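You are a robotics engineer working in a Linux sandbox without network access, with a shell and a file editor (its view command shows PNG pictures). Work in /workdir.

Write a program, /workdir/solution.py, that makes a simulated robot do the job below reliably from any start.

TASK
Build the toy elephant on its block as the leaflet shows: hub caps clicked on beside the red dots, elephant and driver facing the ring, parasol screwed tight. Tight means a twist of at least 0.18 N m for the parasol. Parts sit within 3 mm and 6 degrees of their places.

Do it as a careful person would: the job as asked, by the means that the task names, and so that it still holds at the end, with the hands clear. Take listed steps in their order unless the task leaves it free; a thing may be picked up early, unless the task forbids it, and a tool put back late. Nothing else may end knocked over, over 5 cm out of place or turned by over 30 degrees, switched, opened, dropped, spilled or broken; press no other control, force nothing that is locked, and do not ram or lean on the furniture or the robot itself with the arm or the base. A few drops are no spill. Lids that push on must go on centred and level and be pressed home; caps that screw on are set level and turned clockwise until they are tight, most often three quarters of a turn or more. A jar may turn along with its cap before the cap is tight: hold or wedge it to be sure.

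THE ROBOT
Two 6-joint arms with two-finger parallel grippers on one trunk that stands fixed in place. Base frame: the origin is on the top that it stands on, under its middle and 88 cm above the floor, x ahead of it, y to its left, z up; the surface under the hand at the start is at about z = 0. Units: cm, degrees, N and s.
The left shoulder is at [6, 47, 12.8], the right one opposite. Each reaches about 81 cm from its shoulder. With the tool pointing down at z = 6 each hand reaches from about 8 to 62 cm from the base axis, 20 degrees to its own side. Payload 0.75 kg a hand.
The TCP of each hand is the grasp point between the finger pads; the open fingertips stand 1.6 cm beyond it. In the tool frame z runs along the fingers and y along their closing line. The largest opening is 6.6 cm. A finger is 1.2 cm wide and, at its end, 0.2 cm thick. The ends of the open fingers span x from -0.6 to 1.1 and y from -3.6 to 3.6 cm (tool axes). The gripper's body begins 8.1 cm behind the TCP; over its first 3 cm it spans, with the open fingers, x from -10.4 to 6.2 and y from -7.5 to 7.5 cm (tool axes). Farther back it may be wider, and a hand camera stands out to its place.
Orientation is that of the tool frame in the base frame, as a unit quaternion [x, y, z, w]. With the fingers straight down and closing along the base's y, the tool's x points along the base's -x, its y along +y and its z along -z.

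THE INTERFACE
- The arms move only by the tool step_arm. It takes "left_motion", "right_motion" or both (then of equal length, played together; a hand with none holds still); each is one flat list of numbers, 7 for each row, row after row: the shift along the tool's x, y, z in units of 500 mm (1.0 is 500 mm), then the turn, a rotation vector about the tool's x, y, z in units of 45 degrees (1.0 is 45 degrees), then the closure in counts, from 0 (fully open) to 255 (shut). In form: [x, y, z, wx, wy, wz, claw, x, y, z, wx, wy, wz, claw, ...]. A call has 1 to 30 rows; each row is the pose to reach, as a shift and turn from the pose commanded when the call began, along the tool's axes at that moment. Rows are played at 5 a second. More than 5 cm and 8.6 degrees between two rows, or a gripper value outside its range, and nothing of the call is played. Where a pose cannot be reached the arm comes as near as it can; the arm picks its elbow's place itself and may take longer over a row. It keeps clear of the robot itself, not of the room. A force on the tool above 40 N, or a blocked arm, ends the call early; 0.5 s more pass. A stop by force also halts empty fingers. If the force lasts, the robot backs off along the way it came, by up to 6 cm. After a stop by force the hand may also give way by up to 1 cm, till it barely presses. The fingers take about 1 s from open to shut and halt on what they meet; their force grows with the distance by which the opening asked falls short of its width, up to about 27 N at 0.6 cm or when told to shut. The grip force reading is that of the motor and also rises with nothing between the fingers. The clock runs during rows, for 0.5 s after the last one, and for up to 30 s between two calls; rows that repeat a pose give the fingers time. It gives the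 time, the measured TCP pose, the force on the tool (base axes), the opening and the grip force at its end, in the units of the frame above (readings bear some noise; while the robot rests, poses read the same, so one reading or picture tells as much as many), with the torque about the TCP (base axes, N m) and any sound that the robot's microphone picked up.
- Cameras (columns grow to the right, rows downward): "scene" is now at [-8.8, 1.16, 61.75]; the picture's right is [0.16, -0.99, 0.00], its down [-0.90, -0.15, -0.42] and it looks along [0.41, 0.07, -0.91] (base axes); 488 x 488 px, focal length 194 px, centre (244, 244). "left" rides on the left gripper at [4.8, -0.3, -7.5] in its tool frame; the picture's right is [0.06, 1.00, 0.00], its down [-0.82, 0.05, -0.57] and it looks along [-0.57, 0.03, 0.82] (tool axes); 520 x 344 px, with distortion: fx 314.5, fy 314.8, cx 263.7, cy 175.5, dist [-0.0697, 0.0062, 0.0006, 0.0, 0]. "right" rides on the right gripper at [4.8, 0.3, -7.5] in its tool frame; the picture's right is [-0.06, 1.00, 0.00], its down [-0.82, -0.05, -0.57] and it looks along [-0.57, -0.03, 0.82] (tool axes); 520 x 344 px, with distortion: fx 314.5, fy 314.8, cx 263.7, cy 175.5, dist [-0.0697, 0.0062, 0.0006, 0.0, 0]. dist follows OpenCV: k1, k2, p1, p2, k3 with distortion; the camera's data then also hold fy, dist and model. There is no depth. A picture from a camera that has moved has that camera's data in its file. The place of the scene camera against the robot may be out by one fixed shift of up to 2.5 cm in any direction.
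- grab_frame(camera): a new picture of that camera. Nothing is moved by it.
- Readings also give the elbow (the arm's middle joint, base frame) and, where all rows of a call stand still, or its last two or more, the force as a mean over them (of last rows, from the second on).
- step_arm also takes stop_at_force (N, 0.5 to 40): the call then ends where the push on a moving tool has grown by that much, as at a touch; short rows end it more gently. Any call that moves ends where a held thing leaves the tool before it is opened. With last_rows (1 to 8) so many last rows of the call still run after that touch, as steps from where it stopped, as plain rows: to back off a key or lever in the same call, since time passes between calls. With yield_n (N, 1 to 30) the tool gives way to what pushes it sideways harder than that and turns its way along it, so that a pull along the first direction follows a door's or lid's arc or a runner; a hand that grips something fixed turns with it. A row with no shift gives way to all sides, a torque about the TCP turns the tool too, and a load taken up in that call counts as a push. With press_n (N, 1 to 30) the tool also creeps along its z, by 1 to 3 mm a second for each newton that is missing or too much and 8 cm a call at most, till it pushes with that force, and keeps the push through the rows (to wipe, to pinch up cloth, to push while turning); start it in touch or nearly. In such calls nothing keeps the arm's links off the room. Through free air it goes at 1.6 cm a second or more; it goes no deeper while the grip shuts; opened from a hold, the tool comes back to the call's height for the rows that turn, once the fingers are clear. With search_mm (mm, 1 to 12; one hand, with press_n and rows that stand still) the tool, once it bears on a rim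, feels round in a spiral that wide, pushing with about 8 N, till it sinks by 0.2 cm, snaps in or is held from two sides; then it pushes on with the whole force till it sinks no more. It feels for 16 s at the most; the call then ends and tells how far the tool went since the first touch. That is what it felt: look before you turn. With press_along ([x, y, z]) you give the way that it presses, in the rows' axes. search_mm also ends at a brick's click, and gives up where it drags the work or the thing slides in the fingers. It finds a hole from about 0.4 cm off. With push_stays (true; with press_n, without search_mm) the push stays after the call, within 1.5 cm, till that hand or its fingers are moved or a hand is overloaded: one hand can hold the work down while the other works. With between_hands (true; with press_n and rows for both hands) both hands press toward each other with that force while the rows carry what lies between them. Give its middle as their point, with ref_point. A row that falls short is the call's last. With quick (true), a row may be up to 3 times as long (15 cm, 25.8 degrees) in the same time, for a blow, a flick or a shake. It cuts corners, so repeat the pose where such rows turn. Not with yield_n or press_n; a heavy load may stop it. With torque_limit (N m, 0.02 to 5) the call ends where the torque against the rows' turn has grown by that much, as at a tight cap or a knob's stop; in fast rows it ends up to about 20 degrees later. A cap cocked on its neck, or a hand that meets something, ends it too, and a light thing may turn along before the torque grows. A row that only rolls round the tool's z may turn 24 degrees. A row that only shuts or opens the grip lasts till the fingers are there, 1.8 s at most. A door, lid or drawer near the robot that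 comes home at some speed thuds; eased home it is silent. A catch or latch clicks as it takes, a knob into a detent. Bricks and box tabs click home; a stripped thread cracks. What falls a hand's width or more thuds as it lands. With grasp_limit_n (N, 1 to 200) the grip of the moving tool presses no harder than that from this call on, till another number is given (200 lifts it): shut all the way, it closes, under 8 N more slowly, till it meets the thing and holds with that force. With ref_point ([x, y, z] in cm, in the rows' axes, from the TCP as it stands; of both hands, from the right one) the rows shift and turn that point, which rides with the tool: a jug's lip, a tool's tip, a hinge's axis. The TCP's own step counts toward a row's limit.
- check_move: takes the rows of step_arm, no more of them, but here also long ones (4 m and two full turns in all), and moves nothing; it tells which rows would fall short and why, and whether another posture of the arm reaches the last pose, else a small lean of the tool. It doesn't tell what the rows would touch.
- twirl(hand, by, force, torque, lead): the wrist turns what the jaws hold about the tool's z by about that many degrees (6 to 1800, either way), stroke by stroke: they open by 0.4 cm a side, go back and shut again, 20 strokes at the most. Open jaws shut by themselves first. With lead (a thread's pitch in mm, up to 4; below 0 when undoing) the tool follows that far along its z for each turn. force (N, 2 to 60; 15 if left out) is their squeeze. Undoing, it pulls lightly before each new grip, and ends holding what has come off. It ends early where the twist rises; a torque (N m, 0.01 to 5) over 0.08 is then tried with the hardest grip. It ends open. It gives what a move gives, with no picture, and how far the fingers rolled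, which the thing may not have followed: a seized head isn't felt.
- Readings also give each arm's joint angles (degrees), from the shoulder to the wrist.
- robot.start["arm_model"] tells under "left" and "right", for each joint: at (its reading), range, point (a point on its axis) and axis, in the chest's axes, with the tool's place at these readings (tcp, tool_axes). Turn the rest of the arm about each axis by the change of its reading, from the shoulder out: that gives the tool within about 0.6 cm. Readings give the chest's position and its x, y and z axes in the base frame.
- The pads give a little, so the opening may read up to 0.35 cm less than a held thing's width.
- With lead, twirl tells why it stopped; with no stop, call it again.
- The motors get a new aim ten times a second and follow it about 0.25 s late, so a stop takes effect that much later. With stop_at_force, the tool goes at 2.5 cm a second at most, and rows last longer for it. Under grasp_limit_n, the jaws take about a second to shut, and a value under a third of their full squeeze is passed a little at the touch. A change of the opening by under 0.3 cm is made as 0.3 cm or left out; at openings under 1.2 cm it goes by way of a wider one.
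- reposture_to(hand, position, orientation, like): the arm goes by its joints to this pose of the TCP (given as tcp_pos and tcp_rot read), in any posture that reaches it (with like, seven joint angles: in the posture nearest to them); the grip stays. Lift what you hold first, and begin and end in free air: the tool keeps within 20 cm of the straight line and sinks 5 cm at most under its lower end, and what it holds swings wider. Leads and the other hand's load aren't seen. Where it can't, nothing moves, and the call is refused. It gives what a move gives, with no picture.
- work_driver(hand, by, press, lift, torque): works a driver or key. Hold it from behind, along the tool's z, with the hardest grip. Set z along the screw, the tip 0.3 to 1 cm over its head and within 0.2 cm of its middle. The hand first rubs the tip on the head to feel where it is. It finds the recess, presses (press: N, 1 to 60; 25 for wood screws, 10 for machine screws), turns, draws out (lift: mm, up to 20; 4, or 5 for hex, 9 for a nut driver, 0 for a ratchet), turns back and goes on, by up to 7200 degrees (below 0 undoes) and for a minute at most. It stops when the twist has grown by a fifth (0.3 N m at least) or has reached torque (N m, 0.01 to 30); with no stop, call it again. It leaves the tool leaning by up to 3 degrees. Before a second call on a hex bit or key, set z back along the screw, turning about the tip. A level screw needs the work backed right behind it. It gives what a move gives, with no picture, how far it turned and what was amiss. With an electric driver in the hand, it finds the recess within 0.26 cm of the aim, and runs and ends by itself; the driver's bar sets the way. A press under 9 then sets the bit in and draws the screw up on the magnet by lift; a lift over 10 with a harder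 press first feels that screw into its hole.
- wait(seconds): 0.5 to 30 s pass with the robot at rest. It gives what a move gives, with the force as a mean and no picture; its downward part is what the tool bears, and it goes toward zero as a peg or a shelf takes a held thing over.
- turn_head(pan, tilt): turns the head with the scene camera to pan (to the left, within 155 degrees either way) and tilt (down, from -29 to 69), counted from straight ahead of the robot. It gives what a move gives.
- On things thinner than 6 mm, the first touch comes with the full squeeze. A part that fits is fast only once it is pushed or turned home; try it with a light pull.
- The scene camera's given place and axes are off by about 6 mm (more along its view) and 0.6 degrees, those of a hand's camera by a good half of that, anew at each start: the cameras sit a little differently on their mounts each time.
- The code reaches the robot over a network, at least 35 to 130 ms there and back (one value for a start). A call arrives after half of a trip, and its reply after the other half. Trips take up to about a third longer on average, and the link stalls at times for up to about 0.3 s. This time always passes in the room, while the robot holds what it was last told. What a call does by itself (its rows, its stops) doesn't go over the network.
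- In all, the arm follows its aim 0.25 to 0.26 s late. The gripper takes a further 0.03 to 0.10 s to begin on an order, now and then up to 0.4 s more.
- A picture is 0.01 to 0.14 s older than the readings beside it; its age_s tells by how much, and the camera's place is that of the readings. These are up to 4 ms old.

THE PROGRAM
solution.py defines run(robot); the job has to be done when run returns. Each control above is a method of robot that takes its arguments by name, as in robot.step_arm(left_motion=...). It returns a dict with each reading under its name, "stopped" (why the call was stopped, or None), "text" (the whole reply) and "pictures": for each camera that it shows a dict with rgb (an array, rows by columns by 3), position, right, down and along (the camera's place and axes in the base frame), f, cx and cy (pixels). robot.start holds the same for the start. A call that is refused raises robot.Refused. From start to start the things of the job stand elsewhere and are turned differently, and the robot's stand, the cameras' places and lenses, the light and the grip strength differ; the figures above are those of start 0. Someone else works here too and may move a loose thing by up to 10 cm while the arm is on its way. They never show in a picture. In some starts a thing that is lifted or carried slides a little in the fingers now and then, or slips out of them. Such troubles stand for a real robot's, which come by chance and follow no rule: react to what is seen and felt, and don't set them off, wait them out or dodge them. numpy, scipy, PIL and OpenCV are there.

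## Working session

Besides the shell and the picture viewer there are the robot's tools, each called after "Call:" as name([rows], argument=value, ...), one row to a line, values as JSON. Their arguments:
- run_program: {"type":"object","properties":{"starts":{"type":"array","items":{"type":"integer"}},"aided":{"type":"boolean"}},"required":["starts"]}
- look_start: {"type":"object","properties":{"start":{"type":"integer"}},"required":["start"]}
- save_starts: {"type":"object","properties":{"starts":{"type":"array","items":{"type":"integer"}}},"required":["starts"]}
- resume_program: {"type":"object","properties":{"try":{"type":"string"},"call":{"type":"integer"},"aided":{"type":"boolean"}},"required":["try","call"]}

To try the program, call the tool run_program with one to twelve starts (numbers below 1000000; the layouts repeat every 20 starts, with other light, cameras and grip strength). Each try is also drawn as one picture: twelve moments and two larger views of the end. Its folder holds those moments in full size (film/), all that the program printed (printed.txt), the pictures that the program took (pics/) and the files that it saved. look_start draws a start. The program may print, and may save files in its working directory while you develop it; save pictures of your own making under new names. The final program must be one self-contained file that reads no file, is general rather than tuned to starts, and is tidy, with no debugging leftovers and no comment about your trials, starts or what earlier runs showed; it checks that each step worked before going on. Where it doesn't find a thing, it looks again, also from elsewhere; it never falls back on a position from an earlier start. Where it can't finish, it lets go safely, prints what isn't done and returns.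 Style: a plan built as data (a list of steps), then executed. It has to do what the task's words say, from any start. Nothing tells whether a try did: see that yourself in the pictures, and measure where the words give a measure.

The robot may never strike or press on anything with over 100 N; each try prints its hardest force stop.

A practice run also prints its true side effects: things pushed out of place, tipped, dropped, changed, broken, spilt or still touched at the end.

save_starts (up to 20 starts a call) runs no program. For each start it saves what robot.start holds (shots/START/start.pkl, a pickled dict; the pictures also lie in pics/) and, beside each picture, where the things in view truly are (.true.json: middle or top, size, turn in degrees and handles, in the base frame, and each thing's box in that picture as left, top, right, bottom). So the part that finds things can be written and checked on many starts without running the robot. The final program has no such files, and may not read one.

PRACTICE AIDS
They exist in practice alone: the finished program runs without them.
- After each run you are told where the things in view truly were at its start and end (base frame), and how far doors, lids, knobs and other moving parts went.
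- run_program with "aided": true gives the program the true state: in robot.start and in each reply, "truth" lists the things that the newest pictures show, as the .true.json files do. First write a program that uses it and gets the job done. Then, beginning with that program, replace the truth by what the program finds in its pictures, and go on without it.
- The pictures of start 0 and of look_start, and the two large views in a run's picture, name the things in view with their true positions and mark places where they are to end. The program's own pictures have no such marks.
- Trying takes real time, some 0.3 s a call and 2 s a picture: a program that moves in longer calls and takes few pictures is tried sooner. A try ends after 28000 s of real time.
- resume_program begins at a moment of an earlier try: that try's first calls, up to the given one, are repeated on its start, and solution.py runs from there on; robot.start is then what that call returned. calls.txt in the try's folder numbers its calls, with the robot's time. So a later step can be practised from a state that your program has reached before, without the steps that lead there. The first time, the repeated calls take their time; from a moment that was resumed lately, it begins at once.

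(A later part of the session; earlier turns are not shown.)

```bash
cd /workdir && cat src/c_models.py
```

```text
# ---------------------------------------------------------------- the things' shapes


def finger_solids(opening):
    """Both fingers in the tool's frame. Each is a loop; a row holds x, z and thickness outside, then inside."""
    loop = np.array([(-0.15, 1.60, 0.16, 0.20, -0.17, 0.55), (0.85, 1.59, 0.17, 0.22, -0.17, 0.55),
                     (1.91, -3.88, 2.08, 1.02, -4.34, 1.68), (2.74, -4.75, 1.95, 1.91, -5.28, 1.71),
                     (2.75, -5.28, 1.92, 1.93, -5.44, 1.74), (2.41, -5.75, 1.89, 1.80, -5.58, 1.90),
                     (-2.80, -5.75, 1.93, -1.78, -5.55, 1.69), (-2.18, -3.88, 1.98, -1.12, -3.75, 1.67),
                     (-1.72, -2.65, 1.63, -0.94, -3.28, 1.56)])
    x, z = loop[:, [3, 3, 0, 0]], loop[:, [4, 4, 1, 1]]
    y = opening / 2 - 0.014 + 0.105 * (1.6 - z) + loop[:, [5, 5, 2, 2]] * (0, 1, 1, 0)
    rings = np.stack([x, y, z], -1)
    return [loft(half, BLACK, closed=True) for half in (rings, rings[:, ::-1] * (1, -1, 1))]


def cart_solids():
    """From the middle of the deck's top; x points away from the ring, y away from the red dots."""
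    solids = [prism(rounded(14.0, 6.4, 0.8), -0.65, 0), ring(0.79, 0.14, shift(-7.74, 0, -0.24))]
    solids += [spot(0.35, shift(x, y, 0), HOLE) for x in (-2.31, 2.69) for y in (-1.35, 1.35)]
    for x in (-4.42, 4.42):
        solids += [spot(0.39, shift(x, -2.58, 0), RED),
                   lathe([(0.72, -3.18), (0.72, 3.18)], shift(x, 0, -1.35) @ rx(90))]
        solids += [spot(0.34, shift(x, 3.18 * end, -1.35) @ rx(-90 * end), HOLE) for end in (1, -1)]
    return solids


def stand_solids():
    """The block that the cart rests on, in the frame of a cart that lies squarely on it."""
    return [box((-3.49, -3.36, -5.63), (3.49, 3.36, -0.65), colour=WOOD),
            *(box((-1.08, 3.36 * side, -5.63), (1.08, 4.05 * side, -0.22), colour=WOOD) for side in (1, -1))]


def wheel_solids():
    """From the hub's middle, with z along the bore."""
    return [lathe([(1.95, -0.26), (2.38, -0.26), (2.38, 0.26), (1.95, 0.26)], sides=36, closed=True),
            lathe([(0.41, -0.5), (0.7, -0.5), (0.7, 0.5), (0.41, 0.5)], closed=True)]


def axle_solids():
    """From the middle of its wheel, with z toward the tip."""
    return [wheel_solids()[0], lathe([(0.7, -0.5), (0.7, 0.5)]),
            lathe([(0.29, 0.5), (0.29, 8.05), (0.22, 8.15), (0.22, 8.75), (0.17, 8.87)], sides=16)]


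def cap_solids():
    """From the middle of its mouth, with z toward the closed end."""
    return [lathe([(0.79, 0), (0.79, 0.08)]),
            lathe([(0.8, 0.08), (0.8, 1.05), (0.72, 1.24), (0.55, 1.4), (0.29, 1.53)], colour=RED),
            spot(0.29, rx(180), HOLE), spot(0.28, shift(0, 0, 1.53), BRASS)]


def rest_solids():
    """The axle rest; the axles' tips point along x."""
    solids = [box((-6.0, -6.5, 0), (6.0, 6.5, 0.5), colour=WOOD)]
    for y in (-3.4, 3.4):
        solids += [box((-1.5, y + 0.38 * side, 0.5), (3.5, y + 0.89 * side, 3.14), colour=WOOD) for side in (1, -1)]
    return solids


def rack_solids():
    """The wheel rack; x points from the caps to the wheels."""
    return [box((-5.5, -7.0, 0), (5.5, 7.0, 0.5), colour=WOOD),
            box((1.8, -6.45, 0.5), (4.2, 6.45, 1.9), colour=WOOD),
            box((-4.38, -6.45, 0.5), (-2.02, 6.45, 2.12), colour=WOOD),
            *(box((-4.3, y + 0.85 * side, 2.12), (-2.1, y + 1.1 * side, 2.35), colour=WOOD, weight=0)
              for y in (-3.4, 3.4) for side in (1, -1))]


def holder_solids():
    """The parasol's block."""
    return [box((-3.0, -3.0, 0), (3.0, 3.0, 2.0), colour=WOOD), spot(0.73, shift(0, 0, 2.0), HOLE)]


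def leaflet_solids():
    """The leaning leaflet; it faces along -x."""
    return [prism([(-9.65, 0), (9.65, 0), (9.0, 26.5)], -21.0, 21.0, rx(90), colour=WHITE)]


def elephant_solids():
    """From the soles' level under the post; x points to the tail."""
    solids = [egg((2.06, 2.47, 4.27), shift(0.02, 0, 5.49) @ ry(90), 32),
              egg((1.7, 1.76, 1.85), shift(-5.03, 0, 6.54) @ ry(90)),
              lathe([(1.14, 7.4), (1.14, 7.83)]), lathe([(0.27, 7.83), (0.27, 9.35)], sides=12),
              lathe([(0.87, 7.9), (0.87, 8.4)], shift(-4.83, 0, 0)),
              box((-4.83 - 0.25, -0.25, 8.4), (-4.83 + 0.25, 0.25, 9.08)),
              hose([(-6.11, 0, 6.42), (-7.45, 0, 5.37), (-7.59, 0, 4.02), (-7.74, 0, 2.59), (-8.45, 0, 2.12),
                    (-9.08, 0, 2.35), (-9.44, 0, 3.21)], (1.04, 0.78, 0.62, 0.49, 0.38, 0.34, 0.31), weight=0.5),
              hose([(4.15, 0, 6.15), (4.85, 0, 5.2), (4.81, 0, 2.85)], (0.16, 0.17, 0.22), weight=0.3)]
    for side in (1, -1):
        solids += [egg((1.64, 1.18, 0.2), shift(-3.92, 2.16 * side, 6.32) @ rz(32.0 * side) @ ry(90) @ rx(90),
                       weight=0.5),
                   hose([(-6.09, 0.94 * side, 5.52), (-6.88, 1.23 * side, 4.77), (-7.81, 1.31 * side, 4.63)],
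                        (0.24, 0.19, 0.08), colour=WHITE, weight=0.3)]
        for x in (-2.5, 2.5):
            solids += [lathe([(0.87, 0), (0.87, 0.46), (0.78, 0.72), (0.83, 0.9), (0.72, 1.24), (0.82, 2.94),
                              (1.03, 4.65)], shift(x, 1.35 * side, 0), 16),
                       lathe([(0.24, -0.5), (0.29, -0.41), (0.29, 0)], shift(x, 1.35 * side, 0), 12)]
    return solids


def saddle_solids():
    """From the lower end of its hole; the flaps hang down on either side of x."""
    half = np.array([(2.8, -2.93, 2.6, -2.93), (2.8, -1.04, 2.6, -1.15), (1.39, 0.23, 1.3, 0)])
    rings = [[(-2.0, v, w), (2.0, v, w), (2.0, y, z), (-2.0, y, z)]
             for y, z, v, w in np.vstack([half, half[::-1] * (-1, 1, -1, 1)])]
    return [loft(rings, RED), spot(0.34, shift(0, 0, 0.23), HOLE),
            *(box((-2.0, 2.6 * side, -3.2), (2.0, 2.8 * side, -2.93), weight=0.5) for side in (1, -1))]


def seat_solids():
    """From the middle of its underside."""
    return [lathe([(0.34, 0), (1.76, 0), (1.84, 1.65), (2.08, 1.75), (2.08, 1.97), (1.7, 1.97), (1.66, 0.3),
                   (0.34, 0.3)], sides=36, closed=True)]


def driver_solids():
    """From the middle of its underside; it faces along -x."""
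    return [lathe([(0.83, 0), (0.83, 0.9)]),
            lathe([(0.82, 0.9), (0.61, 1.26), (0.59, 1.5), (0.75, 2.12), (0.72, 2.31), (0.52, 2.57), (0.3, 2.72)],
                  colour=GREEN),
            egg((0.52, 0.52, 0.54), shift(0, 0, 3.1), 16),
            egg((0.7, 0.7, 0.4), shift(0, 0, 3.55), colour=WHITE),
            hose([(-0.55, -0.68, 0.44), (-1.15, -0.66, 0.48), (-1.28, -0.33, 0.45), (-1.28, 0.33, 0.45),
                  (-1.15, 0.66, 0.48), (-0.55, 0.68, 0.44)], [0.26] * 6, weight=0.7),
            *(hose([(-0.05, 0.74 * side, 2.22), (-0.6, 0.89 * side, 1.64), (-1.24, 0.33 * side, 1.72)], [0.17] * 3,
                   weight=0.7) for side in (1, -1))]


def parasol_solids():
    """From the mouth of its sleeve."""
    return [lathe([(0.6, 0), (0.6, 1.37), (0.3, 1.78), (0.3, 4.78)], sides=16),
            lathe([(2.4, 4.78), (2.4, 5.62)], sides=36),
            lathe([(2.4, 5.62), (1.99, 6.05), (1.33, 6.49), (0.31, 6.76)], sides=36, colour=GREEN),
            lathe([(0.24, 6.76), (0.3, 7.25), (0.05, 7.85)], sides=12, weight=0.3)]


def hand_solids():
    """The gripper's rail, motor and cameras, in the tool's frame."""
    return [box((-2.5, -7.5, -10.2), (2.5, 7.5, -7.2), colour=BLACK),
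            box((-3.0, -3.0, -23.0), (3.0, 3.0, -10.2), colour=BLACK),
            box((-10.6, -2.3, -14.0), (-3.0, 2.3, -10.0), colour=BLACK),
            box((4.2, -1.2, -9.6), (6.3, 1.2, -7.4), colour=BLACK)]


def mast_solids():
    """The robot's mast and the feet of its arms, in the base frame."""
    return [lathe([(4.9, 0), (4.9, 4.5), (3.6, 4.6), (3.2, 11.0)], colour=BLACK),
            lathe([(2.1, 0), (2.1, 36.0)], shift(0, 0, 11.0) @ ry(-13), colour=BLACK),
            *(lathe([(10.3, 0), (10.3, 1.5), (6.5, 1.6), (6.5, 17.0)], shift(x, y, 0), colour=BLACK)
              for x, y, _ in SHOULDER.values())]


@lru_cache(maxsize=64)
def shape_of(solids, *sizes):
    return Shape(*solids(*sizes))
```

```bash
cd /workdir && cat src/d_vision.py src/e_belief.py
```

```text
# ---------------------------------------------------------------- pictures

# Warmth, greenness and brightness against the table's: the mean, then the spread.
TINTS = {BRASS: ((0.62, 0.10, 0.45), (0.14, 0.04, 0.55)), WOOD: ((0.79, 0.08, 0.25), (0.09, 0.03, 0.5)),
         RED: ((1.2, -0.4, -0.1), (0.3, 0.14, 0.45)), GREEN: ((0.0, 0.45, -0.2), (0.22, 0.15, 0.45)),
         WHITE: ((0.35, 0.02, 0.8), (0.08, 0.03, 0.35)), BLACK: ((0.29, 0.01, -0.8), (0.08, 0.03, 0.3)),
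         TABLE: ((0.02, 0.0, -0.05), (0.09, 0.03, 0.35))}
PASSES_FOR = {BRASS: {WOOD: 0.8, WHITE: 0.5}, WOOD: {BRASS: 0.7}, WHITE: {BRASS: 0.2}}


class Picture:
    """One camera picture with its lens and the camera's pose as the robot reads it."""

    def __init__(self, data):
        self.rgb = np.asarray(data["rgb"])
        self.height, self.width = self.rgb.shape[:2]
        self.focal = np.array([data["f"], data.get("fy", data["f"])])
        self.centre = np.array([data["cx"], data["cy"]])
        self.dist = np.asarray(data.get("dist", np.zeros(5)), float)
        self.read_pose = frame(data["position"], data["along"], data["right"])
        self.smooth = cv2.GaussianBlur(self.rgb.astype(np.float32), (0, 0), 0.7)
        red, green, blue = cv2.split(cv2.log(self.smooth + 8))
        self.tint = np.stack([red - blue, green - (red + blue) / 2, (red + green + blue) / 3])
        self.table_tint = np.zeros(2)

    def project(self, points):
        """Pixels of points in the camera's frame."""
        xy = points[..., :2] / np.maximum(points[..., 2:], 0.1)
        x, y = xy[..., 0], xy[..., 1]
        r2 = np.minimum(x * x + y * y, 3.0)
        k1, k2, p1, p2, k3 = self.dist
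        gain = 1 + r2 * (k1 + r2 * (k2 + r2 * k3))
        bent = np.stack([x * gain + 2 * p1 * x * y + p2 * (r2 + 2 * x * x),
                         y * gain + p1 * (r2 + 2 * y * y) + 2 * p2 * x * y], -1)
        return bent * self.focal + self.centre

    def rays(self, pixels):
        """Directions, in the camera's frame, that these pixels look along."""
        pixels = np.asarray(pixels, float)
        ray = np.concatenate([(pixels - self.centre) / self.focal, np.ones(pixels.shape[:-1] + (1,))], -1)
        for _ in range(6):
            ray[..., :2] += (pixels - self.project(ray)) / self.focal
        return ray

    def inside(self, pixels, border=3):
        return ((pixels > border) & (pixels < np.array([self.width, self.height]) - 1 - border)).all(-1)

    def measure_table(self):
        """The hue of the table, which is the bluest large area before the robot."""
        pixels = np.mgrid[0:self.width:4, 0:self.height:4].reshape(2, -1).T
        ground = on_level(self.read_pose, self.rays(pixels), 0)
        pixels = pixels[(abs(ground[:, :2] - (30, 0)) < (25, 58)).all(1)]
        hues = self.tint[:2, pixels[:, 1], pixels[:, 0]].T
        return np.median(hues[hues[:, 0] < np.percentile(hues[:, 0], 15) + 0.12], axis=0)

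    def table_area(self, camera):
        """The pixels whose rays end on the table."""
        pixels = np.mgrid[0:self.height, 0:self.width][::-1].transpose(1, 2, 0)[::4, ::4]
        area = (abs(on_level(camera, self.rays(pixels), 0)[..., :2] - (35, 0)) < (50, 75)).all(-1)
        if camera[2, 3] > 55:
            blue = cv2.erode(np.uint8(area & (self.likeness[TABLE, ::4, ::4] > 0.6)), np.ones((3, 3), np.uint8))
            _, labels, stats, _ = cv2.connectedComponentsWithStats(blue)
            large = blue * (stats[labels, cv2.CC_STAT_AREA] > 0.2 * stats[1:, cv2.CC_STAT_AREA].max())
            area = cv2.dilate(cv2.fillConvexPoly(large, cv2.convexHull(cv2.findNonZero(large)), 1), None)
        return cv2.resize(np.uint8(area), (self.width, self.height), interpolation=cv2.INTER_NEAREST) > 0

    @cached_property
    def likeness(self):
        """For each colour, how much each pixel looks like it, from 0 to 1."""
        tint = self.tint - np.float32([*self.table_tint, 0])[:, None, None]
        table = (abs(tint[0]) < 0.1) & (abs(tint[1]) < 0.05)
        tint[2] -= np.median(tint[2][table] if table.sum() > 2000 else tint[2])
        odds = np.zeros((8, self.height, self.width), np.float32)
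        for colour, (mean, spread) in TINTS.items():
            off = 1 + sum(((tint[k] - mean[k]) / spread[k]) ** 2 for k in range(3)) / 6
            odds[colour] = 1 / (off * off) ** 2
        odds /= odds.sum(0)
        likeness = odds.copy()
        for colour, others in PASSES_FOR.items():
            likeness[colour] += sum(odds[other] * share for other, share in others.items())
        return likeness


def on_level(camera, rays, height):
    """Where a camera's rays meet a level plane."""
    ways = rays @ camera[:3, :3].T
    return camera[:3, 3] + ways * (height - camera[2, 3]) / np.minimum(ways[..., 2:], -1e-3)


def sample(image, pixels):
    pixels = np.asarray(pixels, np.float32)
    return cv2.remap(image, pixels[..., 0], pixels[..., 1], cv2.INTER_LINEAR, borderMode=cv2.BORDER_REPLICATE)


def covered(points, bodies, slack=0.06):
    """Which points (camera frame) lie behind a face of these (shape, pose) pairs."""
    hidden = np.zeros(len(points), bool)
    flat = points[:, :2] / points[:, 2:]
    for shape, pose in bodies:
        middle = apply(pose, shape.middle)
        beside = norm(np.cross(points, middle), axis=1) / norm(points, axis=1)
        near = np.flatnonzero((beside < shape.radius) & (points[:, 2] > middle[2] - shape.radius) & ~hidden)
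        if not len(near):
            continue
        corners = apply(pose, shape.vertices)[shape.faces[shape.facing(inv(pose)[:3, 3])]]
        corners = corners[corners[..., 2].min(1) > 0.3]
        seen = corners[..., :2] / corners[..., 2:]
        low, high = seen.min(1), seen.max(1)
        u, v = flat[near, :1], flat[near, 1:]
        i, j = np.nonzero((u >= low[:, 0]) & (u <= high[:, 0]) & (v >= low[:, 1]) & (v <= high[:, 1]))
        i = near[i]
        arms = seen[j] - flat[i, None]
        after, last = np.roll(arms, -1, 1), np.roll(arms, -2, 1)
        share = after[..., 0] * last[..., 1] - after[..., 1] * last[..., 0]
        share /= share.sum(1, keepdims=True) - 1e-18
        depth = 1 / np.maximum((share / corners[j, :, 2]).sum(1), 1e-9)
        hidden[i[(share > -1e-6).all(1) & (depth < points[i, 2] - slack)]] = True
    return hidden


def shadow(picture, bodies, margin, behind=np.inf):
    """The pixels that these (shape, pose) pairs take up, nearer than some distance."""
    mask = np.zeros((picture.height, picture.width), np.uint8)
    for shape, pose in bodies:
        points = apply(pose, shape.vertices)
        if norm(apply(pose, shape.middle)) < behind:
            faces = shape.faces[shape.facing(inv(pose)[:3, 3]) & (points[shape.faces, 2].min(1) > 0.3)]
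            for corners in np.round(np.clip(picture.project(points), -3000, 3000)).astype(np.int32)[faces]:
                cv2.fillConvexPoly(mask, corners, 1)
    return cv2.dilate(mask, np.ones((2 * margin + 1,) * 2, np.uint8)) > 0


class Matcher:
    """Slides a shape's coloured silhouette over a picture, in cells of a few pixels."""

    BORDER = 110

    def __init__(self, picture, shape, distance, taken):
        self.picture, self.shape = picture, shape
        self.cell = max(1, round(shape.radius / distance * picture.focal[0] / 24))
        self.colours = [c for c in np.unique(shape.face_colour) if c != HOLE]
        likeness = picture.likeness
        maps = [likeness[c] - likeness[TABLE] * 0.7 - 0.3 * (1 - likeness[BLACK]) * (1 - likeness[c])
                for c in self.colours] + [-likeness[self.colours].max(0)]
        scale = 1 / self.cell
        self.maps = [np.pad(cv2.resize(m * ~taken, None, fx=scale, fy=scale, interpolation=cv2.INTER_AREA), self.BORDER)
                     for m in maps]

    def slide(self, pose, reach):
        """The best match within so many pixels of a pose: its score, its score for each cell, and its pose."""
        points, colours = (part[:7000] for part in self.shape.skin)
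        points = apply(pose, points)
        cells = np.round((self.picture.project(points) + 0.5) / self.cell - 0.5).astype(int)
        steps = min(int(reach / self.cell) + 1, 40)
        low, high = cells.min(0) - 3, cells.max(0) + 4
        (x0, y0), (x1, y1) = low + self.BORDER - steps, high + self.BORDER + steps
        if points[:, 2].min() < 1 or min(x0, y0) < 0 or y1 > self.maps[0].shape[0] or x1 > self.maps[0].shape[1]:
            return -np.inf, -np.inf, pose
        far_first = np.argsort(-points[:, 2])
        labels = np.full((high - low)[::-1], TABLE)
        labels[tuple((cells - low)[far_first].T[::-1])] = colours[far_first]
        body = np.uint8(labels != TABLE)
        around = cv2.dilate(body, np.ones((5, 5), np.uint8)) - cv2.morphologyEx(body, cv2.MORPH_CLOSE, np.ones((2, 2)))
        stamps = [labels == c for c in self.colours] + [around * (labels == TABLE)]
        scores = sum(cv2.matchTemplate(m[y0:y1, x0:x1], np.float32(stamp), cv2.TM_CCORR)
                     for m, stamp in zip(self.maps, stamps))
        _, score, _, best = cv2.minMaxLoc(scores)
        middle = (low + high) / 2 * self.cell
        before, after = self.picture.rays([middle, middle + (np.array(best) - steps) * self.cell])
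        return score, score / body.sum(), turn_onto(before, after) @ pose

    def slide_level(self, camera, pose, reach):
        """The best match for a pose in the base frame that keeps its height: its score in cm2, and its pose."""
        score, _, slid = self.slide(inv(camera) @ pose, reach)
        middle, seen = apply(pose, self.shape.middle), apply(slid, self.shape.middle)
        return score * (self.cell * seen[2] / self.picture.focal[0]) ** 2, \
            shift(on_level(camera, seen, middle[2]) - middle) @ pose


Edges = namedtuple("Edges", "ends along points ways weights colours outline")


def edge_pixels(picture, edges, pose):
    """Where the edge points lie in the picture, and the edges' outward normals there."""
    pixels = picture.project(apply(pose, edges.points))
    way = picture.project(apply(pose, edges.points + edges.ways * 1e-3)) - pixels
    return pixels, np.c_[-way[:, 1], way[:, 0]] / np.maximum(norm(way, axis=1, keepdims=True), 1e-12)


def visible_edges(picture, shape, pose, others, spacing=3.0):
    """Points along the outline and the creases of a shape that the picture should show."""
    front = shape.facing(inv(pose)[:3, 3])[shape.edge_faces]
    outline = front[:, 0] != front[:, 1]
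    chosen = np.flatnonzero((outline | (shape.sharp & front.all(1))) & (shape.edge_weight > 0))
    ends = np.where(front[chosen, :1], shape.edges[chosen], shape.edges[chosen, ::-1])
    corners = apply(pose, shape.vertices)
    lengths = norm(picture.project(corners[ends[:, 1]]) - picture.project(corners[ends[:, 0]]), axis=1)
    run = np.r_[0, np.cumsum(np.minimum(lengths, 600) * (corners[ends, 2].min(1) > 0.5))]
    marks = np.arange(spacing / 2, run[-1], max(spacing, run[-1] / 1500))
    k = np.searchsorted(run, marks) - 1
    along = ((marks - run[k]) / (run[k + 1] - run[k]))[:, None]
    ends, chosen = ends[k], chosen[k]
    start, end = shape.vertices[ends.T]
    edges = Edges(ends, along, start + (end - start) * along, end - start,
                  shape.edge_weight[chosen] * np.where(outline[chosen], 1.0, 0.5),
                  shape.face_colour[shape.edge_faces[chosen, 0]], outline[chosen])
    pixels, normals = edge_pixels(picture, edges, pose)
    points = apply(pose, edges.points)
    outward = np.c_[normals * points[:, 2:] / picture.focal, np.zeros(len(points))]
    keep = picture.inside(pixels)
    keep[keep] = ~covered((points + outward * 0.3 * edges.outline[:, None])[keep], [(shape, pose), *others])
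    beside = np.vstack([(points + outward * step)[keep] for step in (-2.5, 2.5)])
    keep[keep] = ~covered(beside, others, slack=0.5).reshape(2, -1).any(0)
    return Edges(*(field[keep] for field in edges))


def find_edges(picture, edges, pixels, normals, reach):
    """The picture's edges across each point: their offsets, how well they suit, and which side is brighter."""
    steps = np.arange(-reach - 2.5, reach + 2.6, 0.5)
    line = pixels[:, None] + normals[:, None] * steps[:, None]
    aside = (normals[:, ::-1] * (1, -1))[:, None]
    colours = sum(sample(picture.smooth, line + aside * k) for k in (-1, 0, 1)) / 3
    own = np.zeros(line.shape[:2])
    for colour in np.unique(edges.colours):
        own[edges.colours == colour] = sample(picture.likeness[colour], line[edges.colours == colour])
    slope = colours[:, 4:-2] - colours[:, 2:-4]
    power = norm(slope, axis=2)
    before, middle, after = power[:, :-2], power[:, 1:-1], power[:, 2:]
    brighter = np.clip(slope[:, 1:-1].sum(2) / np.maximum(middle * 1.73, 1e-3), -1, 1)
    inner, outer = own[:, :-8], own[:, 8:]
    suits = np.where(edges.outline[:, None], (0.1 + 0.9 * inner) * (1 - 0.7 * outer), 0.1 + 0.5 * np.minimum(inner, outer))
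    suits = np.where(edges.colours[:, None] == HOLE, np.clip(brighter, 0.03, 0.8), suits)
    strength = suits * middle ** 2 / (middle ** 2 + 10.0 ** 2) * (middle > before) * (middle >= after)
    best = np.argsort(-strength, axis=1)[:, :3 + reach // 4]
    before, middle, after, strength, brighter = (np.take_along_axis(v, best, 1)
                                                 for v in (before, middle, after, strength, brighter))
    offsets = steps[best + 4] + 0.25 * (after - before) / np.maximum(2 * middle - before - after, 1e-3) * (strength > 0)
    return offsets, strength, brighter


# ---------------------------------------------------------------- what is known, and how well


def spread_of(shifts, turns, axes=np.eye(3)):
    """The covariance of a pose, from standard deviations along and about three axes."""
    return block_diag(*(axes @ np.diag(np.broadcast_to(v, 3) ** 2.0) @ axes.T for v in (shifts, turns)))


class Node:
    """A pose in its parent's frame, or in the base frame."""

    def __init__(self, local=np.eye(4), parent=None):
        self.local, self.parent, self.slot = local, parent, None

    @property
    def pose(self):
        return self.local if self.parent is None else self.parent.pose @ self.local

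    def effect(self):
        return np.eye(6)

    def correct(self, change):
        self.local = self.local @ nudge(change)


class Linkage(Node):
    """An arm whose joints truly stand at fixed offsets from their readings."""

    def __init__(self, side):
        super().__init__()
        self.side, self.joints, self.offsets = side, np.zeros(6), np.zeros(6)

    def effect(self):
        return jacobian(self.side, self.joints + self.offsets)

    def correct(self, change):
        self.offsets = self.offsets + change
        self.local = tool_pose(self.side, self.joints + self.offsets)


class Belief:
    """A Kalman filter over a tree of poses: the arms, the cameras and the things."""

    def __init__(self):
        self.nodes, self.cov = [], np.zeros((0, 0))

    def add(self, node, spread=np.zeros((6, 6))):
        node.slot = slice(len(self.cov), len(self.cov) + 6)
        self.nodes.append(node)
        self.cov = block_diag(self.cov, spread)
        return node

    def slopes(self, node):
        """How a node's pose, along its own axes, depends on every unknown."""
        if node is None:
            return np.zeros((6, len(self.cov)))
        slopes = adjoint(inv(node.local)) @ self.slopes(node.parent)
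        slopes[:, node.slot] += node.effect()
        return slopes

    def relative(self, base, node):
        """A node's pose in another's frame, how it depends on the unknowns, and its covariance."""
        pose = node.pose if base is None else inv(base.pose) @ node.pose
        slopes = self.slopes(node) - adjoint(inv(pose)) @ self.slopes(base)
        return pose, slopes, slopes @ self.cov @ slopes.T

    def learn(self, slopes, before, change, after):
        """Takes in that a quantity of covariance `before` was found changed, with covariance `after`."""
        gain = self.cov @ np.linalg.solve(before, slopes).T
        self.cov = self.cov - gain @ (before - after) @ gain.T
        self.cov = (self.cov + self.cov.T) / 2
        for node in self.nodes:
            node.correct(gain[node.slot] @ change)

    def constrain(self, base, node, twists, values, noise):
        """Takes in that some combinations of a node's shift and turn against another have these values."""
        slopes = np.atleast_2d(twists) @ self.relative(base, node)[1]
        noise = np.diag(np.broadcast_to(noise, len(slopes)) ** 2.0)
        self.learn(slopes, slopes @ self.cov @ slopes.T + noise, np.atleast_1d(values), 0 * noise)

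    def loosen(self, node, spread):
        self.cov[node.slot, node.slot] += spread

    def fade(self, node, kept, spread):
        """Lets a node drift back toward its parent's pose and its usual covariance."""
        node.local = nudge(twist_of(node.local) * kept)
        self.cov[node.slot] *= kept
        self.cov[:, node.slot] *= kept
        self.loosen(node, spread * (1 - kept ** 2))

    def reset(self, node, parent, local, spread):
        node.parent, node.local = parent, local
        self.cov[node.slot] = self.cov[:, node.slot] = 0
        self.loosen(node, spread)

    def attach(self, node, parent):
        """From now on the node rides with this parent."""
        local, slopes, _ = self.relative(parent, node)
        change = np.eye(len(self.cov))
        change[node.slot] = slopes
        node.parent, node.local, self.cov = parent, local, change @ self.cov @ change.T


# ---------------------------------------------------------------- fitting a shape to a picture

Fit = namedtuple("Fit", "change spread share support points")


def pixel_slopes(picture, points, pose):
    """How the pixels of a shape's points move with its shift and turn."""
    moves = np.concatenate([np.broadcast_to(np.eye(3), (len(points), 3, 3)),
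                            np.radians(np.cross(np.eye(3), points[:, None]))], 1)
    moved = picture.project(apply(pose, points[:, None] + moves * 1e-3))
    return np.swapaxes(moved - picture.project(apply(pose, points))[:, None], 1, 2) / 1e-3


def viewing_error(shape, pose):
    """The part of a fit's error that more edge points do not average out."""
    ray = inv(pose)[:3, 3] - shape.middle
    spread = spread_of(0.0008 * norm(ray), 0.1 + 0.25 / shape.radius)
    spread[:3, :3] += np.outer(ray, ray) * (0.002 + 0.004 / shape.radius) ** 2
    lever = adjoint(shift(shape.middle))
    return lever @ spread @ lever.T


def align(picture, shape, pose, spread, others):
    """Fits a shape to the picture's edges, from a pose in the camera's frame with this covariance."""
    change, left = np.zeros(6), spread
    sway = pixel_slopes(picture, shape.middle[None], pose)[0]
    stray = np.sqrt(np.trace(sway @ spread @ sway.T) / 2)
    if stray > 5:
        distance = norm(apply(pose, shape.middle))
        matcher = Matcher(picture, shape, distance, shadow(picture, others, 0, distance - shape.radius))
        slid = matcher.slide(pose, 3.5 * stray)[2]
        moved = np.diff(picture.project(np.array([apply(p, shape.middle) for p in (pose, slid)])), axis=0)[0]
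        gain = spread @ sway.T @ inv(sway @ spread @ sway.T + np.eye(2) * (1 + matcher.cell) ** 2)
        change, left = gain @ moved, spread - gain @ sway @ spread
    firmness = block_diag(inv(spread), 1 / 0.3 ** 2)
    random = np.random.default_rng(0)
    for _ in range(6):
        here = pose @ nudge(change)
        edges = visible_edges(picture, shape, here, others)
        if len(edges.points) < 12:
            return Fit(change, spread, 0.0, 0.0, len(edges.points))
        pixels, normals = edge_pixels(picture, edges, here)
        slopes = np.einsum("na,nak->nk", normals, pixel_slopes(picture, edges.points, here))
        stray = np.sqrt(np.percentile(((slopes @ left) * slopes).sum(1), 80))
        offsets, strength, brighter = find_edges(picture, edges, pixels, normals, int(np.clip(2.8 * stray + 2, 3, 16)))
        offsets = offsets + (slopes @ change)[:, None]
        width = max(0.7, 0.45 * stray)
        starts = change + random.multivariate_normal(np.zeros(6), left, 400 if stray > 1 else 1, method="eigh")
        starts[0] = change
        few = slice(None, None, len(pixels) // 200 + 1)
        misses = offsets[few] - (starts @ slopes[few].T)[..., None]
        scores = np.log(0.15 + (strength[few] * np.exp(-0.5 * (misses / width) ** 2)).sum(2)) @ edges.weights[few]
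        tries = [climb(np.r_[start, 0], firmness, slopes, edges.weights, offsets, strength, brighter, width)
                 for start in starts[np.argsort(-scores)[:5]]]
        _, state, information, support = max(tries, key=lambda result: result[0])
        moved, change = np.percentile(abs(slopes @ (state[:6] - change)), 90), state[:6]
        after = inv(information)[:6, :6]
        if stray < 1.2 and moved < 0.7:
            break
        left = left * min(0.25, (max(moved, 0.5) / stray / 2) ** 2) + after
    return Fit(change, after, support / edges.weights.sum(), support, len(edges.points))


def climb(state, firmness, slopes, weights, offsets, strength, brighter, width):
    """Moves a pose onto the nearest suitable edges; its seventh number is how far bright areas bleed out."""
    for width in np.geomspace(width, 0.7, 7):
        misses = offsets + brighter * state[6] - (slopes @ state[:6])[:, None]
        shares = strength * np.exp(-0.5 * (misses / width) ** 2)
        total = shares.sum(1) + 1e-12
        trust = weights * total / (total + 0.1)
        rows = np.c_[slopes, -(shares * brighter).sum(1) / total]
        pull = rows.T * trust / (3 * width ** 2)
        information = firmness + pull @ rows
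        state = state + np.linalg.solve(information, pull @ ((shares * misses).sum(1) / total) - firmness @ state)
    score = weights @ np.log(1 + total / 0.1) / 3 - state @ firmness @ state / 2
    return score, state, information, trust.sum()
```

```bash
cd /workdir && cat src/f_scene.py src/g_hand.py
```

```text
# ---------------------------------------------------------------- the things on the table

# spins: how many turns about z look alike (0 for a round thing); ups: the ways up that it can rest.
Kind = namedtuple("Kind", "solids spins ups")
KINDS = {
    "leaflet": Kind(leaflet_solids, 1, [Z]),
    "block": Kind(stand_solids, 1, [Z]),
    "cart": Kind(cart_solids, 1, [Z]),
    "rest": Kind(rest_solids, 1, [Z]),
    "rack": Kind(rack_solids, 1, [Z]),
    "holder": Kind(holder_solids, 4, [Z]),
    "elephant": Kind(elephant_solids, 1, [Z, (0.1, 1, 0), (0.1, -1, 0)]),
    "saddle": Kind(saddle_solids, 2, [Z, -Z, X, Y]),
    "parasol": Kind(parasol_solids, 0, [X, (0.64, 0, -0.77), (0.94, 0, 0.35)]),
    "seat": Kind(seat_solids, 0, [Z, -Z, (1, 0, 0.17)]),
    "driver": Kind(driver_solids, 1, [Z, -X, (-0.5, 0.87, 0), (-0.5, -0.87, 0), (0.97, 0, 0.25)]),
    "axle": Kind(axle_solids, 0, [(0.97, 0, -0.25), Z]),
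    "wheel": Kind(wheel_solids, 0, [Z, X]),
    "cap": Kind(cap_solids, 0, [X, Z]),
}

# Where the fixtures hold the parts: the fixture, the part's pose in it, and its play in cm and degrees.
ENDS = {"front": -1, "rear": 1}
NESTS = {"cart": ("block", np.eye(4), (0.1, 0.08, 0.02), (0.1, 0.1, 0.8)),
         "parasol": ("holder", shift(0, 0, 0.62), (0.08, 0.08, 0.04), (2, 2, 0))}
for end, sign in ENDS.items():
    NESTS[f"{end} axle"] = ("rest", shift(-4.0, 3.4 * sign, 3.0) @ ry(90), (0.04, 0.06, 0.25), (0.8, 0.8, 0))
    NESTS[f"{end} wheel"] = ("rack", shift(3.0, 3.4 * sign, 3.0) @ ry(90), (0.06, 0.1, 0.12), (2, 2.5, 0))
    NESTS[f"{end} cap"] = ("rack", shift(-2.42, 3.4 * sign, 3.0) @ ry(-90), (0.05, 0.06, 0.15), (2, 1, 0))


class Thing(Node):
    def __init__(self, name):
        super().__init__()
        self.name, self.kind = name, KINDS[name.split()[-1]]
        self.shape = shape_of(self.kind.solids)
        self.found, self.new, self.confirmed, self.fit = False, True, False, None

    @property
    def middle(self):
        return apply(self.pose, self.shape.middle)

    def resting(self, up):
        """Its pose on the table with this way up, and with its middle over the origin."""
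        pose = turn_onto(up, Z) if angle_between(up, Z) < 179 else rx(180)
        return shift(*-apply(pose, self.shape.middle)[:2], -apply(pose, self.shape.vertices)[:, 2].min()) @ pose

    def on_table(self, pose, aside, yaw):
        """The covariance of this pose on the table, when it may have slid and turned so much."""
        upright = self.kind.ups[0] is Z and pose[2, 2] > 0.99
        height, tilt = (0.02, 0.15) if upright else (0.1, 4)
        lever = adjoint(shift(self.shape.middle))
        return lever @ spread_of((aside, aside, height), (tilt, tilt, yaw), pose[:3, :3].T) @ lever.T


class Camera(Node):
    """A camera on its mount, which sits a little off the place that the robot reports."""

    def __init__(self, name, mount, parent=None):
        super().__init__(mount, parent)
        self.name, self.mount, self.table_tint = name, mount, None


class Scene(Belief):
    """The things, the hands and the cameras, as the pictures have shown them."""

    def __init__(self):
        super().__init__()
        self.hands = {}
        names = ["leaflet", "block", "rest", "rack", "elephant", "saddle", "holder", "parasol", "seat", "driver"]
        names += [name for name in NESTS if name not in names]
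        self.things = {name: self.add(Thing(name)) for name in names}

    def __getitem__(self, name):
        return self.things[name]

    def family(self, thing):
        """A thing and all that rides on it."""
        riders = [other for other in self.things.values() if other.parent is thing and other.found]
        return [thing] + [member for rider in riders for member in self.family(rider)]

    def bodies(self, camera, but=(), everything=False):
        """All that may hide something from a camera, as (shape, pose in the camera's frame)."""
        bodies = [(shape_of(mast_solids), np.eye(4))]
        bodies += [(thing.shape, thing.pose) for thing in self.things.values() if thing.found and thing not in but]
        for hand in self.hands.values():
            bodies.append((hand.fingers, hand.tool.pose))
            if hand.camera is not camera:
                bodies.append((shape_of(hand_solids), hand.tool.pose))
        view = inv(camera.pose)
        return [(shape, view @ pose) for shape, pose in bodies
                if everything or apply(view @ pose, shape.middle)[2] > -shape.radius]

    def fit(self, camera, picture, node, shape, others, slack):
        """Fits a node's shape to a picture; gives the fit and a function that takes it in."""
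        pose, slopes, spread = self.relative(camera, node)
        spread = spread + viewing_error(shape, pose) + slack
        fit = align(picture, shape, pose, spread, others)

        def accept():
            self.loosen(node, slack)
            self.learn(slopes, spread, fit.change, fit.spread)
        return fit, accept

    def measure(self, camera, picture, thing, slack=None):
        """Whether a picture shows the thing where it should be; None if too little of it could show."""
        others = self.bodies(camera, [thing])
        fit, accept = self.fit(camera, picture, thing, thing.shape, others, 0)
        if slack is not None and fit.share < SURE_SHARE:
            loose, accept_loose = self.fit(camera, picture, thing, thing.shape, others, slack)
            if loose.share > fit.share + 0.07:
                fit, accept = loose, accept_loose
        thing.fit = fit
        if fit.points < 25:
            return None
        if fit.share > LEAST_SHARE:
            accept()
        return fit.share > LEAST_SHARE

    def in_view(self, camera, picture, farthest):
        """The things near enough to be measured in a picture, the largest first."""
        sizes = {}
        for thing in self.things.values():
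            middle = apply(inv(camera.pose), thing.middle)
            size = thing.shape.radius / norm(middle) * picture.focal[0]
            if thing.found and 2 < middle[2] < farthest and picture.inside(picture.project(middle), -size / 3):
                sizes[thing] = size
        return sorted(sizes, key=sizes.get, reverse=True)

    def match(self, camera, picture, thing, riders, near):
        """The best match for a thing that holds these riders, in all of a picture that nothing else explains."""
        shape = Shape(*thing.shape.solids,
                      *(placed(local, solid) for rider, local in riders for solid in rider.shape.solids))
        others = self.bodies(camera, [thing, *(rider for rider, _ in riders)])
        taken = shadow(picture, others, 1) | ~picture.table_area(camera.pose)
        view, matches, trials = inv(camera.pose), [], []
        rests = [rz(yaw) @ thing.resting(up) for up in thing.kind.ups
                 for spins in [thing.kind.spins if abs(up[2]) == 1 else 1]
                 for yaw in (np.arange(0, 360 / spins, 15) if spins else [0])]
        for place, distance in seeds(picture, camera.pose, shape, taken, near):
            matcher = Matcher(picture, shape, distance, taken)
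            reach = 0.7 * shape.radius / distance * picture.focal[0] + 2
            matches += [matcher.slide_level(camera.pose, shift(*place[:2], 0) @ rest, reach) for rest in rests]
        for score, pose in sorted(matches, key=lambda match: -match[0]):
            if len(trials) < 6 and score > 0 and all(apart(pose, trial.pose) for trial in trials):
                spread = thing.on_table(pose, 0.006 * norm(pose[:3, 3] - camera.pose[:3, 3]), 6)
                fit = align(picture, shape, view @ pose, spread + 9 * viewing_error(shape, view @ pose), others)
                trials.append(Match(score * fit.share ** 2, pose, fit, riders))
        return max(trials, key=lambda trial: trial.score, default=None)

    def search(self, camera, picture, thing, near=None):
        """Looks for a thing anywhere on the table, or near some place."""
        riders = [(rider, rider.local) for rider in self.things.values() if rider.parent is thing and rider.found]
        nested = [(self[name], nest[1]) for name, nest in NESTS.items() if nest[0] == thing.name and self[name].new]
        choices = [riders + nested] + [riders] * (thing.name == "holder" and bool(nested))
        matches = [self.match(camera, picture, thing, choice, near) for choice in choices]
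        best = max(filter(None, matches), key=lambda match: match.score, default=None)
        if best is None or best.fit.share < LEAST_SHARE or best.fit.points < 12:
            return False
        self.reset(thing, None, best.pose, thing.on_table(best.pose, 10, 30))
        pose, slopes, before = self.relative(camera, thing)
        gain = before @ inv(before + best.fit.spread + viewing_error(thing.shape, pose))
        self.learn(slopes, before + 1e-8 * np.eye(6), gain @ best.fit.change, before - gain @ before)
        thing.found, thing.new, thing.fit = True, False, best.fit
        for rider, local in best.riders:
            if rider.new:
                self.reset(rider, thing, local, spread_of(*NESTS[rider.name][2:]))
                rider.found, rider.new = True, False
        return True


Match = namedtuple("Match", "score pose fit riders")
SURE_SHARE, LEAST_SHARE = 0.6, 0.4


def apart(pose, other):
    step = twist_of(inv(pose) @ other)
    return norm(step[:3]) > 1.5 or norm(step[3:]) > 25


def seeds(picture, camera, shape, taken, near):
    """Places on the table where a picture has unexplained patches of a shape's colours, with their distances."""
    shares = np.bincount(shape.skin[1], minlength=8) / len(shape.skin[1])
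    colours = [colour for colour in range(HOLE) if shares[colour] > 0.1]
    evidence = picture.likeness[colours].max(0) * ~taken
    height = shape.middle[2] - shape.vertices[:, 2].min()
    size = shape.radius / camera[2, 3] * picture.focal[0] * 0.8
    evidence = cv2.GaussianBlur(evidence, (0, 0), max(size / 2.5, 1))
    found, best = [], evidence.max()
    for _ in range(30):
        _, peak, _, pixel = cv2.minMaxLoc(evidence)
        if peak < max(0.08, 0.3 * best) or len(found) == 8:
            break
        cv2.circle(evidence, pixel, int(size) + 2, 0, -1)
        place = on_level(camera, picture.rays(pixel), min(height, 4))
        if near is None or norm(place[:2] - near[0][:2]) < near[1]:
            found.append((place, norm(place - camera[:3, 3])))
    return found


# ---------------------------------------------------------------- moving a hand

FULL_OPENING = 6.6
PARKED = np.array([0, -25, 100, 0, 105, 0.0])
SWAY = spread_of(0.08, 0.2)
JITTER = spread_of(0.008, 0.04)
# Balls round the gripper's body in the tool's frame: x, y, z and radius.
HAND_BALLS = np.array([*((0, y, -8.8, 2.9) for y in (-5.6, -2.8, 0, 2.8, 5.6)), (5.2, 0, -8.4, 1.9),
                       (-4.5, 0, -11.5, 3.0), (-8.4, 0, -12.0, 3.8), (0, 0, -13, 4.0), (0, 0, -17, 4.0),
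                       (0, 0, -21, 4.8)])


class Trouble(Exception):
    """Something did not go as it should."""


@lru_cache(maxsize=64)
def finger_balls(opening):
    """Small balls along the edges of both fingers."""
    rings = np.array([solid.vertices.reshape(-1, 4, 3) for solid in finger_solids(opening)])
    tip, root = rings[:, [0, 1]][:, :, 2:], rings[:, [7, 2]][:, :, 2:]
    shares = np.array([0, 0.05, 0.11, 0.18, 0.27, 0.38, 0.5, 0.65, 0.82, 1])
    rails = tip + (root - tip) * shares[:, None, None, None, None]
    points = np.concatenate([rails, rails.mean(2, keepdims=True)], 2).reshape(-1, 3)
    roots = [(x, side * (opening / 2 + 1.7), -5.6, 1.5) for x in (-1.5, 1.5) for side in (1, -1)]
    return np.vstack([np.c_[points, 0.02 * (1.6 - points[:, 2])], roots])


@lru_cache(maxsize=64)
def shape_balls(shape):
    """Balls strewn evenly over a shape."""
    size = shape.radius / 6
    _, first = np.unique(np.round(shape.skin[0] / size), axis=0, return_index=True)
    return np.c_[shape.skin[0][first], np.full(len(first), 0.1)]


class Hand:
    """One arm with its gripper and camera."""

    def __init__(self, robot, scene, side):
        self.robot, self.scene, self.side = robot, scene, side
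        self.linkage = scene.add(Linkage(side), np.diag([1.0, 1.0, 1.0, 2.2, 2.2, 2.2]) ** 2)
        self.tool = scene.add(Node(parent=self.linkage), SWAY)
        mount = inv(self.read_pose(robot.start)) @ Picture(robot.start["pictures"][side]).read_pose
        self.camera = scene.add(Camera(side, mount, self.tool), spread_of((0.2, 0.2, 0.35), 0.25))
        self.linkage.joints = joints_for(side, self.read_pose(robot.start))
        self.take_reading(robot.start)
        self.aim, self.claw, self.held = self.joints, 0, None
        # Friction leaves each joint this far from its aim after it has moved down, and after it has moved up.
        self.lag = np.array([(0.1, 2.0, 0.65, 0.12, 0.17, 0.15), (-0.1, 0.05, 0.03, -0.12, -0.17, -0.15)])
        scene.hands[side] = self

    @property
    def joints(self):
        return self.linkage.joints

    @property
    def fingers(self):
        return shape_of(finger_solids, self.opening)

    @property
    def other(self):
        return self.scene.hands[SIDES[1 - SIDES.index(self.side)]]

    def read_pose(self, reply):
        pose = shift(reply[f"{self.side}_tcp_pos"])
        pose[:3, :3] = Rotation.from_quat(reply[f"{self.side}_tcp_rot"]).as_matrix()
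        return pose

    def take_reading(self, reply):
        self.opening = reply[f"{self.side}_opening"]
        self.force = np.array(reply[f"{self.side}_ft_force"])
        self.take_pose(self.read_pose(reply))

    def take_pose(self, read_pose):
        joints = joints_for(self.side, read_pose)
        self.scene.fade(self.tool, np.exp(-norm(joints - self.joints) / 120), SWAY)
        self.scene.loosen(self.tool, JITTER)
        self.linkage.joints = joints
        self.linkage.correct(0)

    def joints_to(self, pose):
        """The joint readings at which the tool truly has this pose, or these poses."""
        return joints_for(self.side, pose @ inv(self.tool.local)) - self.linkage.offsets

    def pose_at(self, joints):
        return tool_pose(self.side, joints + self.linkage.offsets) @ self.tool.local

    def call(self, method, **arguments):
        reply = getattr(self.robot, method)(**arguments)
        for hand in self.scene.hands.values():
            hand.take_reading(reply)
        self.reply = reply
        return reply

    def play(self, aims, **options):
        """Plays one row for each set of joint aims; tells whether the arm went through with them."""
        for first in range(0, len(aims), 30):
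            poses = inv(tool_pose(self.side, self.aim)) @ tool_pose(self.side, np.array(aims[first:first + 30]))
            rows = [(*twist_of(pose) / np.repeat([50, 45], 3), self.claw) for pose in poses]
            reply = self.call("step_arm", **{f"{self.side}_motion": np.ravel(rows).tolist()}, **options)
            self.aim = aims[first:first + 30][-1]
            if reply["stopped"] or any("reach" in key for key in reply):
                self.relax()
                return False
        return True

    def relax(self):
        """Makes the arm's aim known again, by aiming where it stands."""
        self.aim = self.joints - self.lag.mean(0)
        pose = tool_pose(self.side, self.aim)
        self.call("reposture_to", hand=self.side, position=pose[:3, 3].tolist(),
                  orientation=Rotation.from_matrix(pose[:3, :3]).as_quat().tolist())

    def follow(self, path, pace=1.0, free=True, **options):
        """Moves through joint readings, each joint aimed ahead by its friction."""
        path = spaced(self.side, np.vstack([self.joints, path]), pace)
        ahead = np.minimum(np.arange(1, len(path)) + 1, len(path) - 1)
        ways = np.tanh((path[ahead] - path[np.maximum(ahead - 4, 0)]) / (0.04, 0.04, 0.06, 0.12, 0.12, 0.12))
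        middle, half = self.lag.mean(0), (self.lag[0] - self.lag[1]) / 2
        aims = path[1:] - middle + half * ways
        ending = [aims[-1], aims[-1], path[-1] - middle] if free else [aims[-1]]
        done = self.play([path[0] - middle + half * ways[0], *aims, *ending], **options)
        if done and free:
            misses = np.clip(self.joints - path[-1], -0.5, 0.5) * (abs(ways[-1]) > 0.9)
            self.lag += misses * np.where([ways[-1] < 0, ways[-1] > 0], 0.35, 0.12)
        return done

    def line_to(self, pose, start=None):
        """Joint readings along a straight way to a pose."""
        start = self.tool.pose if start is None else start
        step = twist_of(inv(start) @ pose)
        count = int(max(norm(step[:3]) / 0.5, norm(step[3:]) / 3)) + 1
        return self.joints_to(np.array([start @ nudge(step * (k + 1) / count) for k in range(count)]))

    def glide(self, pose, pace=0.3, **options):
        path = self.line_to(pose)
        if joint_room(path).min() < 0:
            raise Trouble(f"the {self.side} hand cannot reach there")
        return self.follow(path, pace, **options)

    def error_at(self, pose, point):
        """How far a point of the tool, in cm, and the tool's axes, in degrees, are from a pose."""
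        off = inv(self.tool.pose) @ pose
        return norm(apply(off, point) - point), norm(twist_of(off)[3:])

    def settle(self, pose, point=np.zeros(3), within=0.1, pace=0.3):
        """Goes straight to a pose and corrects until the readings agree."""
        for _ in range(4):
            distance, angle = self.error_at(pose, point)
            if distance < within and angle < 0.4 + 4 * within:
                break
            if not self.glide(pose, pace):
                raise Trouble(f"the {self.side} hand met something")

    def grip(self, opening, limit=200):
        self.claw = int(round(255 * (1 - np.clip(opening / FULL_OPENING, 0, 1))))
        self.play([self.aim] * 3, grasp_limit_n=limit)

    # ------------------------------------------------------------ keeping clear

    def balls(self, joints, opening, load):
        """Balls round the arm and its load at many joint readings: their middles, and their radii."""
        links = link_poses(self.side, joints + self.linkage.offsets)
        tools = links[-1] @ self.tool.local
        balls = [HAND_BALLS, finger_balls(round(opening, 1))]
        if load:
            carried = shape_balls(load[0].shape)
            balls.append(np.c_[apply(load[1], carried[:, :3]), carried[:, 3]])
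        balls = np.vstack(balls)
        middles = balls[:, :3] @ np.swapaxes(tools[:, :3, :3], 1, 2) + tools[:, None, :3, 3]
        elbow, wrist = links[2][:, None, :3, 3], links[4][:, None, :3, 3]
        forearm = elbow + (wrist - elbow) * np.linspace(0, 0.85, 6)[:, None]
        return np.concatenate([middles, forearm], 1), np.r_[balls[:, 3], np.full(6, 4.8)]

    def load(self):
        return (self.held, self.held.local) if self.held else None

    def clearance(self, joints, opening=None, load=None, but=(), most=3.0, alone=False):
        """The room between the arm and all else at many joint readings; up to `most`, and negative out of reach."""
        joints = np.atleast_2d(joints)
        reached = joint_room(joints) >= 0
        middles, radii = self.balls(np.where(reached[:, None], joints, PARKED),
                                    self.opening if opening is None else opening, load)
        room = np.minimum(middles[..., 2] - radii, most)
        bodies = [(thing.shape, thing.pose) for thing in self.scene.things.values()
                  if thing.found and thing not in but and thing is not self.held]
        for shape, pose in [(shape_of(mast_solids), np.eye(4)), *bodies]:
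            points = apply(inv(pose), middles)
            near = norm(np.maximum(abs(points - shape.middle) - shape.half, 0), axis=2) - radii < room
            distances = shape.tree.query(points[near], distance_upper_bound=most + 5, eps=0.1)[0]
            room[near] = np.minimum(room[near], distances - np.broadcast_to(radii, near.shape)[near])
        if not alone:
            others, other_radii = self.other.balls(self.other.joints[None], self.other.opening, None)
            for large in (other_radii > 1, other_radii <= 1):
                distances, nearest = cKDTree(others[0, large]).query(middles, k=[1, 2, 3], distance_upper_bound=15)
                gaps = (distances - np.r_[other_radii[large], 0][nearest]).min(2) - radii
                room = np.minimum(room, gaps - 1.0)
        return np.where(reached, room.min(1), -9)

    def route(self, goal, margin=1.5):
        """A way through free air to these joint readings, as a list of such readings."""
        stops = [self.joints, goal, PARKED]
        for end in (self.joints, goal):
            pose = self.pose_at(end)
            inward = unit((SHOULDER[self.side] - pose[:3, 3]) * (1, 1, 0))
            ways = [*(Z * up + inward * back for up, back in ((4, 0), (9, 1), (15, 4), (22, 9), (5, 7), (12, 14))),
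                    -5 * pose[:3, 2], -11 * pose[:3, 2]]
            stops += list(self.joints_to(np.array([shift(way) @ pose for way in ways])))
            stops += [end + (0, -lift, 0, 0, 0, 0) for lift in (12, 30)]
        stops = np.array(stops)
        rooms = self.clearance(stops, load=self.load())
        usable = [k for k in range(len(stops)) if k < 2 or rooms[k] > margin]
        queue, reached = [(0.0, 0.0, [0])], set()
        while queue:
            _, length, way = heapq.heappop(queue)
            if way[-1] in reached or (len(way) > 1 and not self.is_clear(stops, rooms, way[-2:], margin)):
                continue
            if way[-1] == 1:
                return stops[way[1:]]
            reached.add(way[-1])
            for k in usable:
                if k not in reached:
                    total = length + travel(stops[way[-1]], stops[k]) + 5
                    heapq.heappush(queue, (total + travel(stops[k], goal), total, way + [k]))
        raise Trouble(f"the {self.side} hand finds no free way")

    def is_clear(self, stops, rooms, leg, margin):
        """Whether a leg keeps the margin, or near its ends at least the room that they have."""
        path = spaced(self.side, stops[leg], 0.3, ease=False)
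        needed = np.full(len(path), float(margin))
        for end, steps in zip(leg, (np.arange(len(path)), np.arange(len(path))[::-1])):
            needed = np.minimum(needed, min(rooms[end] - 0.05, 0.7 * rooms[end]) + 0.12 * steps)
        return all((self.clearance(path[k::4], load=self.load(), most=margin + 0.1) >= needed[k::4]).all()
                   for k in (2, 0, 1, 3) if k < len(path))

    def travel_to(self, joints, margin=1.5):
        if not self.follow(self.route(joints, margin), 0.75 if self.held else 1.0):
            raise Trouble(f"the {self.side} hand was stopped on its way")

    def park(self):
        if abs(self.joints - PARKED).max() > 5:
            self.travel_to(PARKED)


def travel(joints, others):
    return norm((joints - others) * (1, 1, 0.8, 0.4, 0.4, 0.25))


def spaced(side, path, pace, ease=True):
    """A path of joint angles cut into rows; at pace 1 a row goes 3.2 cm or 6 degrees at the most."""
    counts = abs(np.diff(path, axis=0)).max(1).astype(int) + 1
    fine = np.vstack([path[:1], *(np.linspace(a, b, n + 1)[1:] for a, b, n in zip(path, path[1:], counts))])
    poses = tool_pose(side, fine)
    lengths = np.maximum(norm(np.diff(poses[:, :3, 3], axis=0), axis=1) / 3.2,
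                         np.degrees(norm(np.diff(poses[:, :3, :3], axis=0), axis=(1, 2))) / np.sqrt(2) / 6)
    run = np.r_[0, np.cumsum(lengths + 1e-9)] / pace
    speeds = np.ones(int(run[-1]) + 1 + 2 * ease)
    if ease:
        speeds = np.minimum(speeds, 0.34 * np.minimum(np.arange(len(speeds)) + 1, len(speeds) - np.arange(len(speeds))))
    marks = np.r_[0, np.cumsum(speeds)] / speeds.sum() * run[-1]
    return np.column_stack([np.interp(marks, run, column) for column in fine.T])
```

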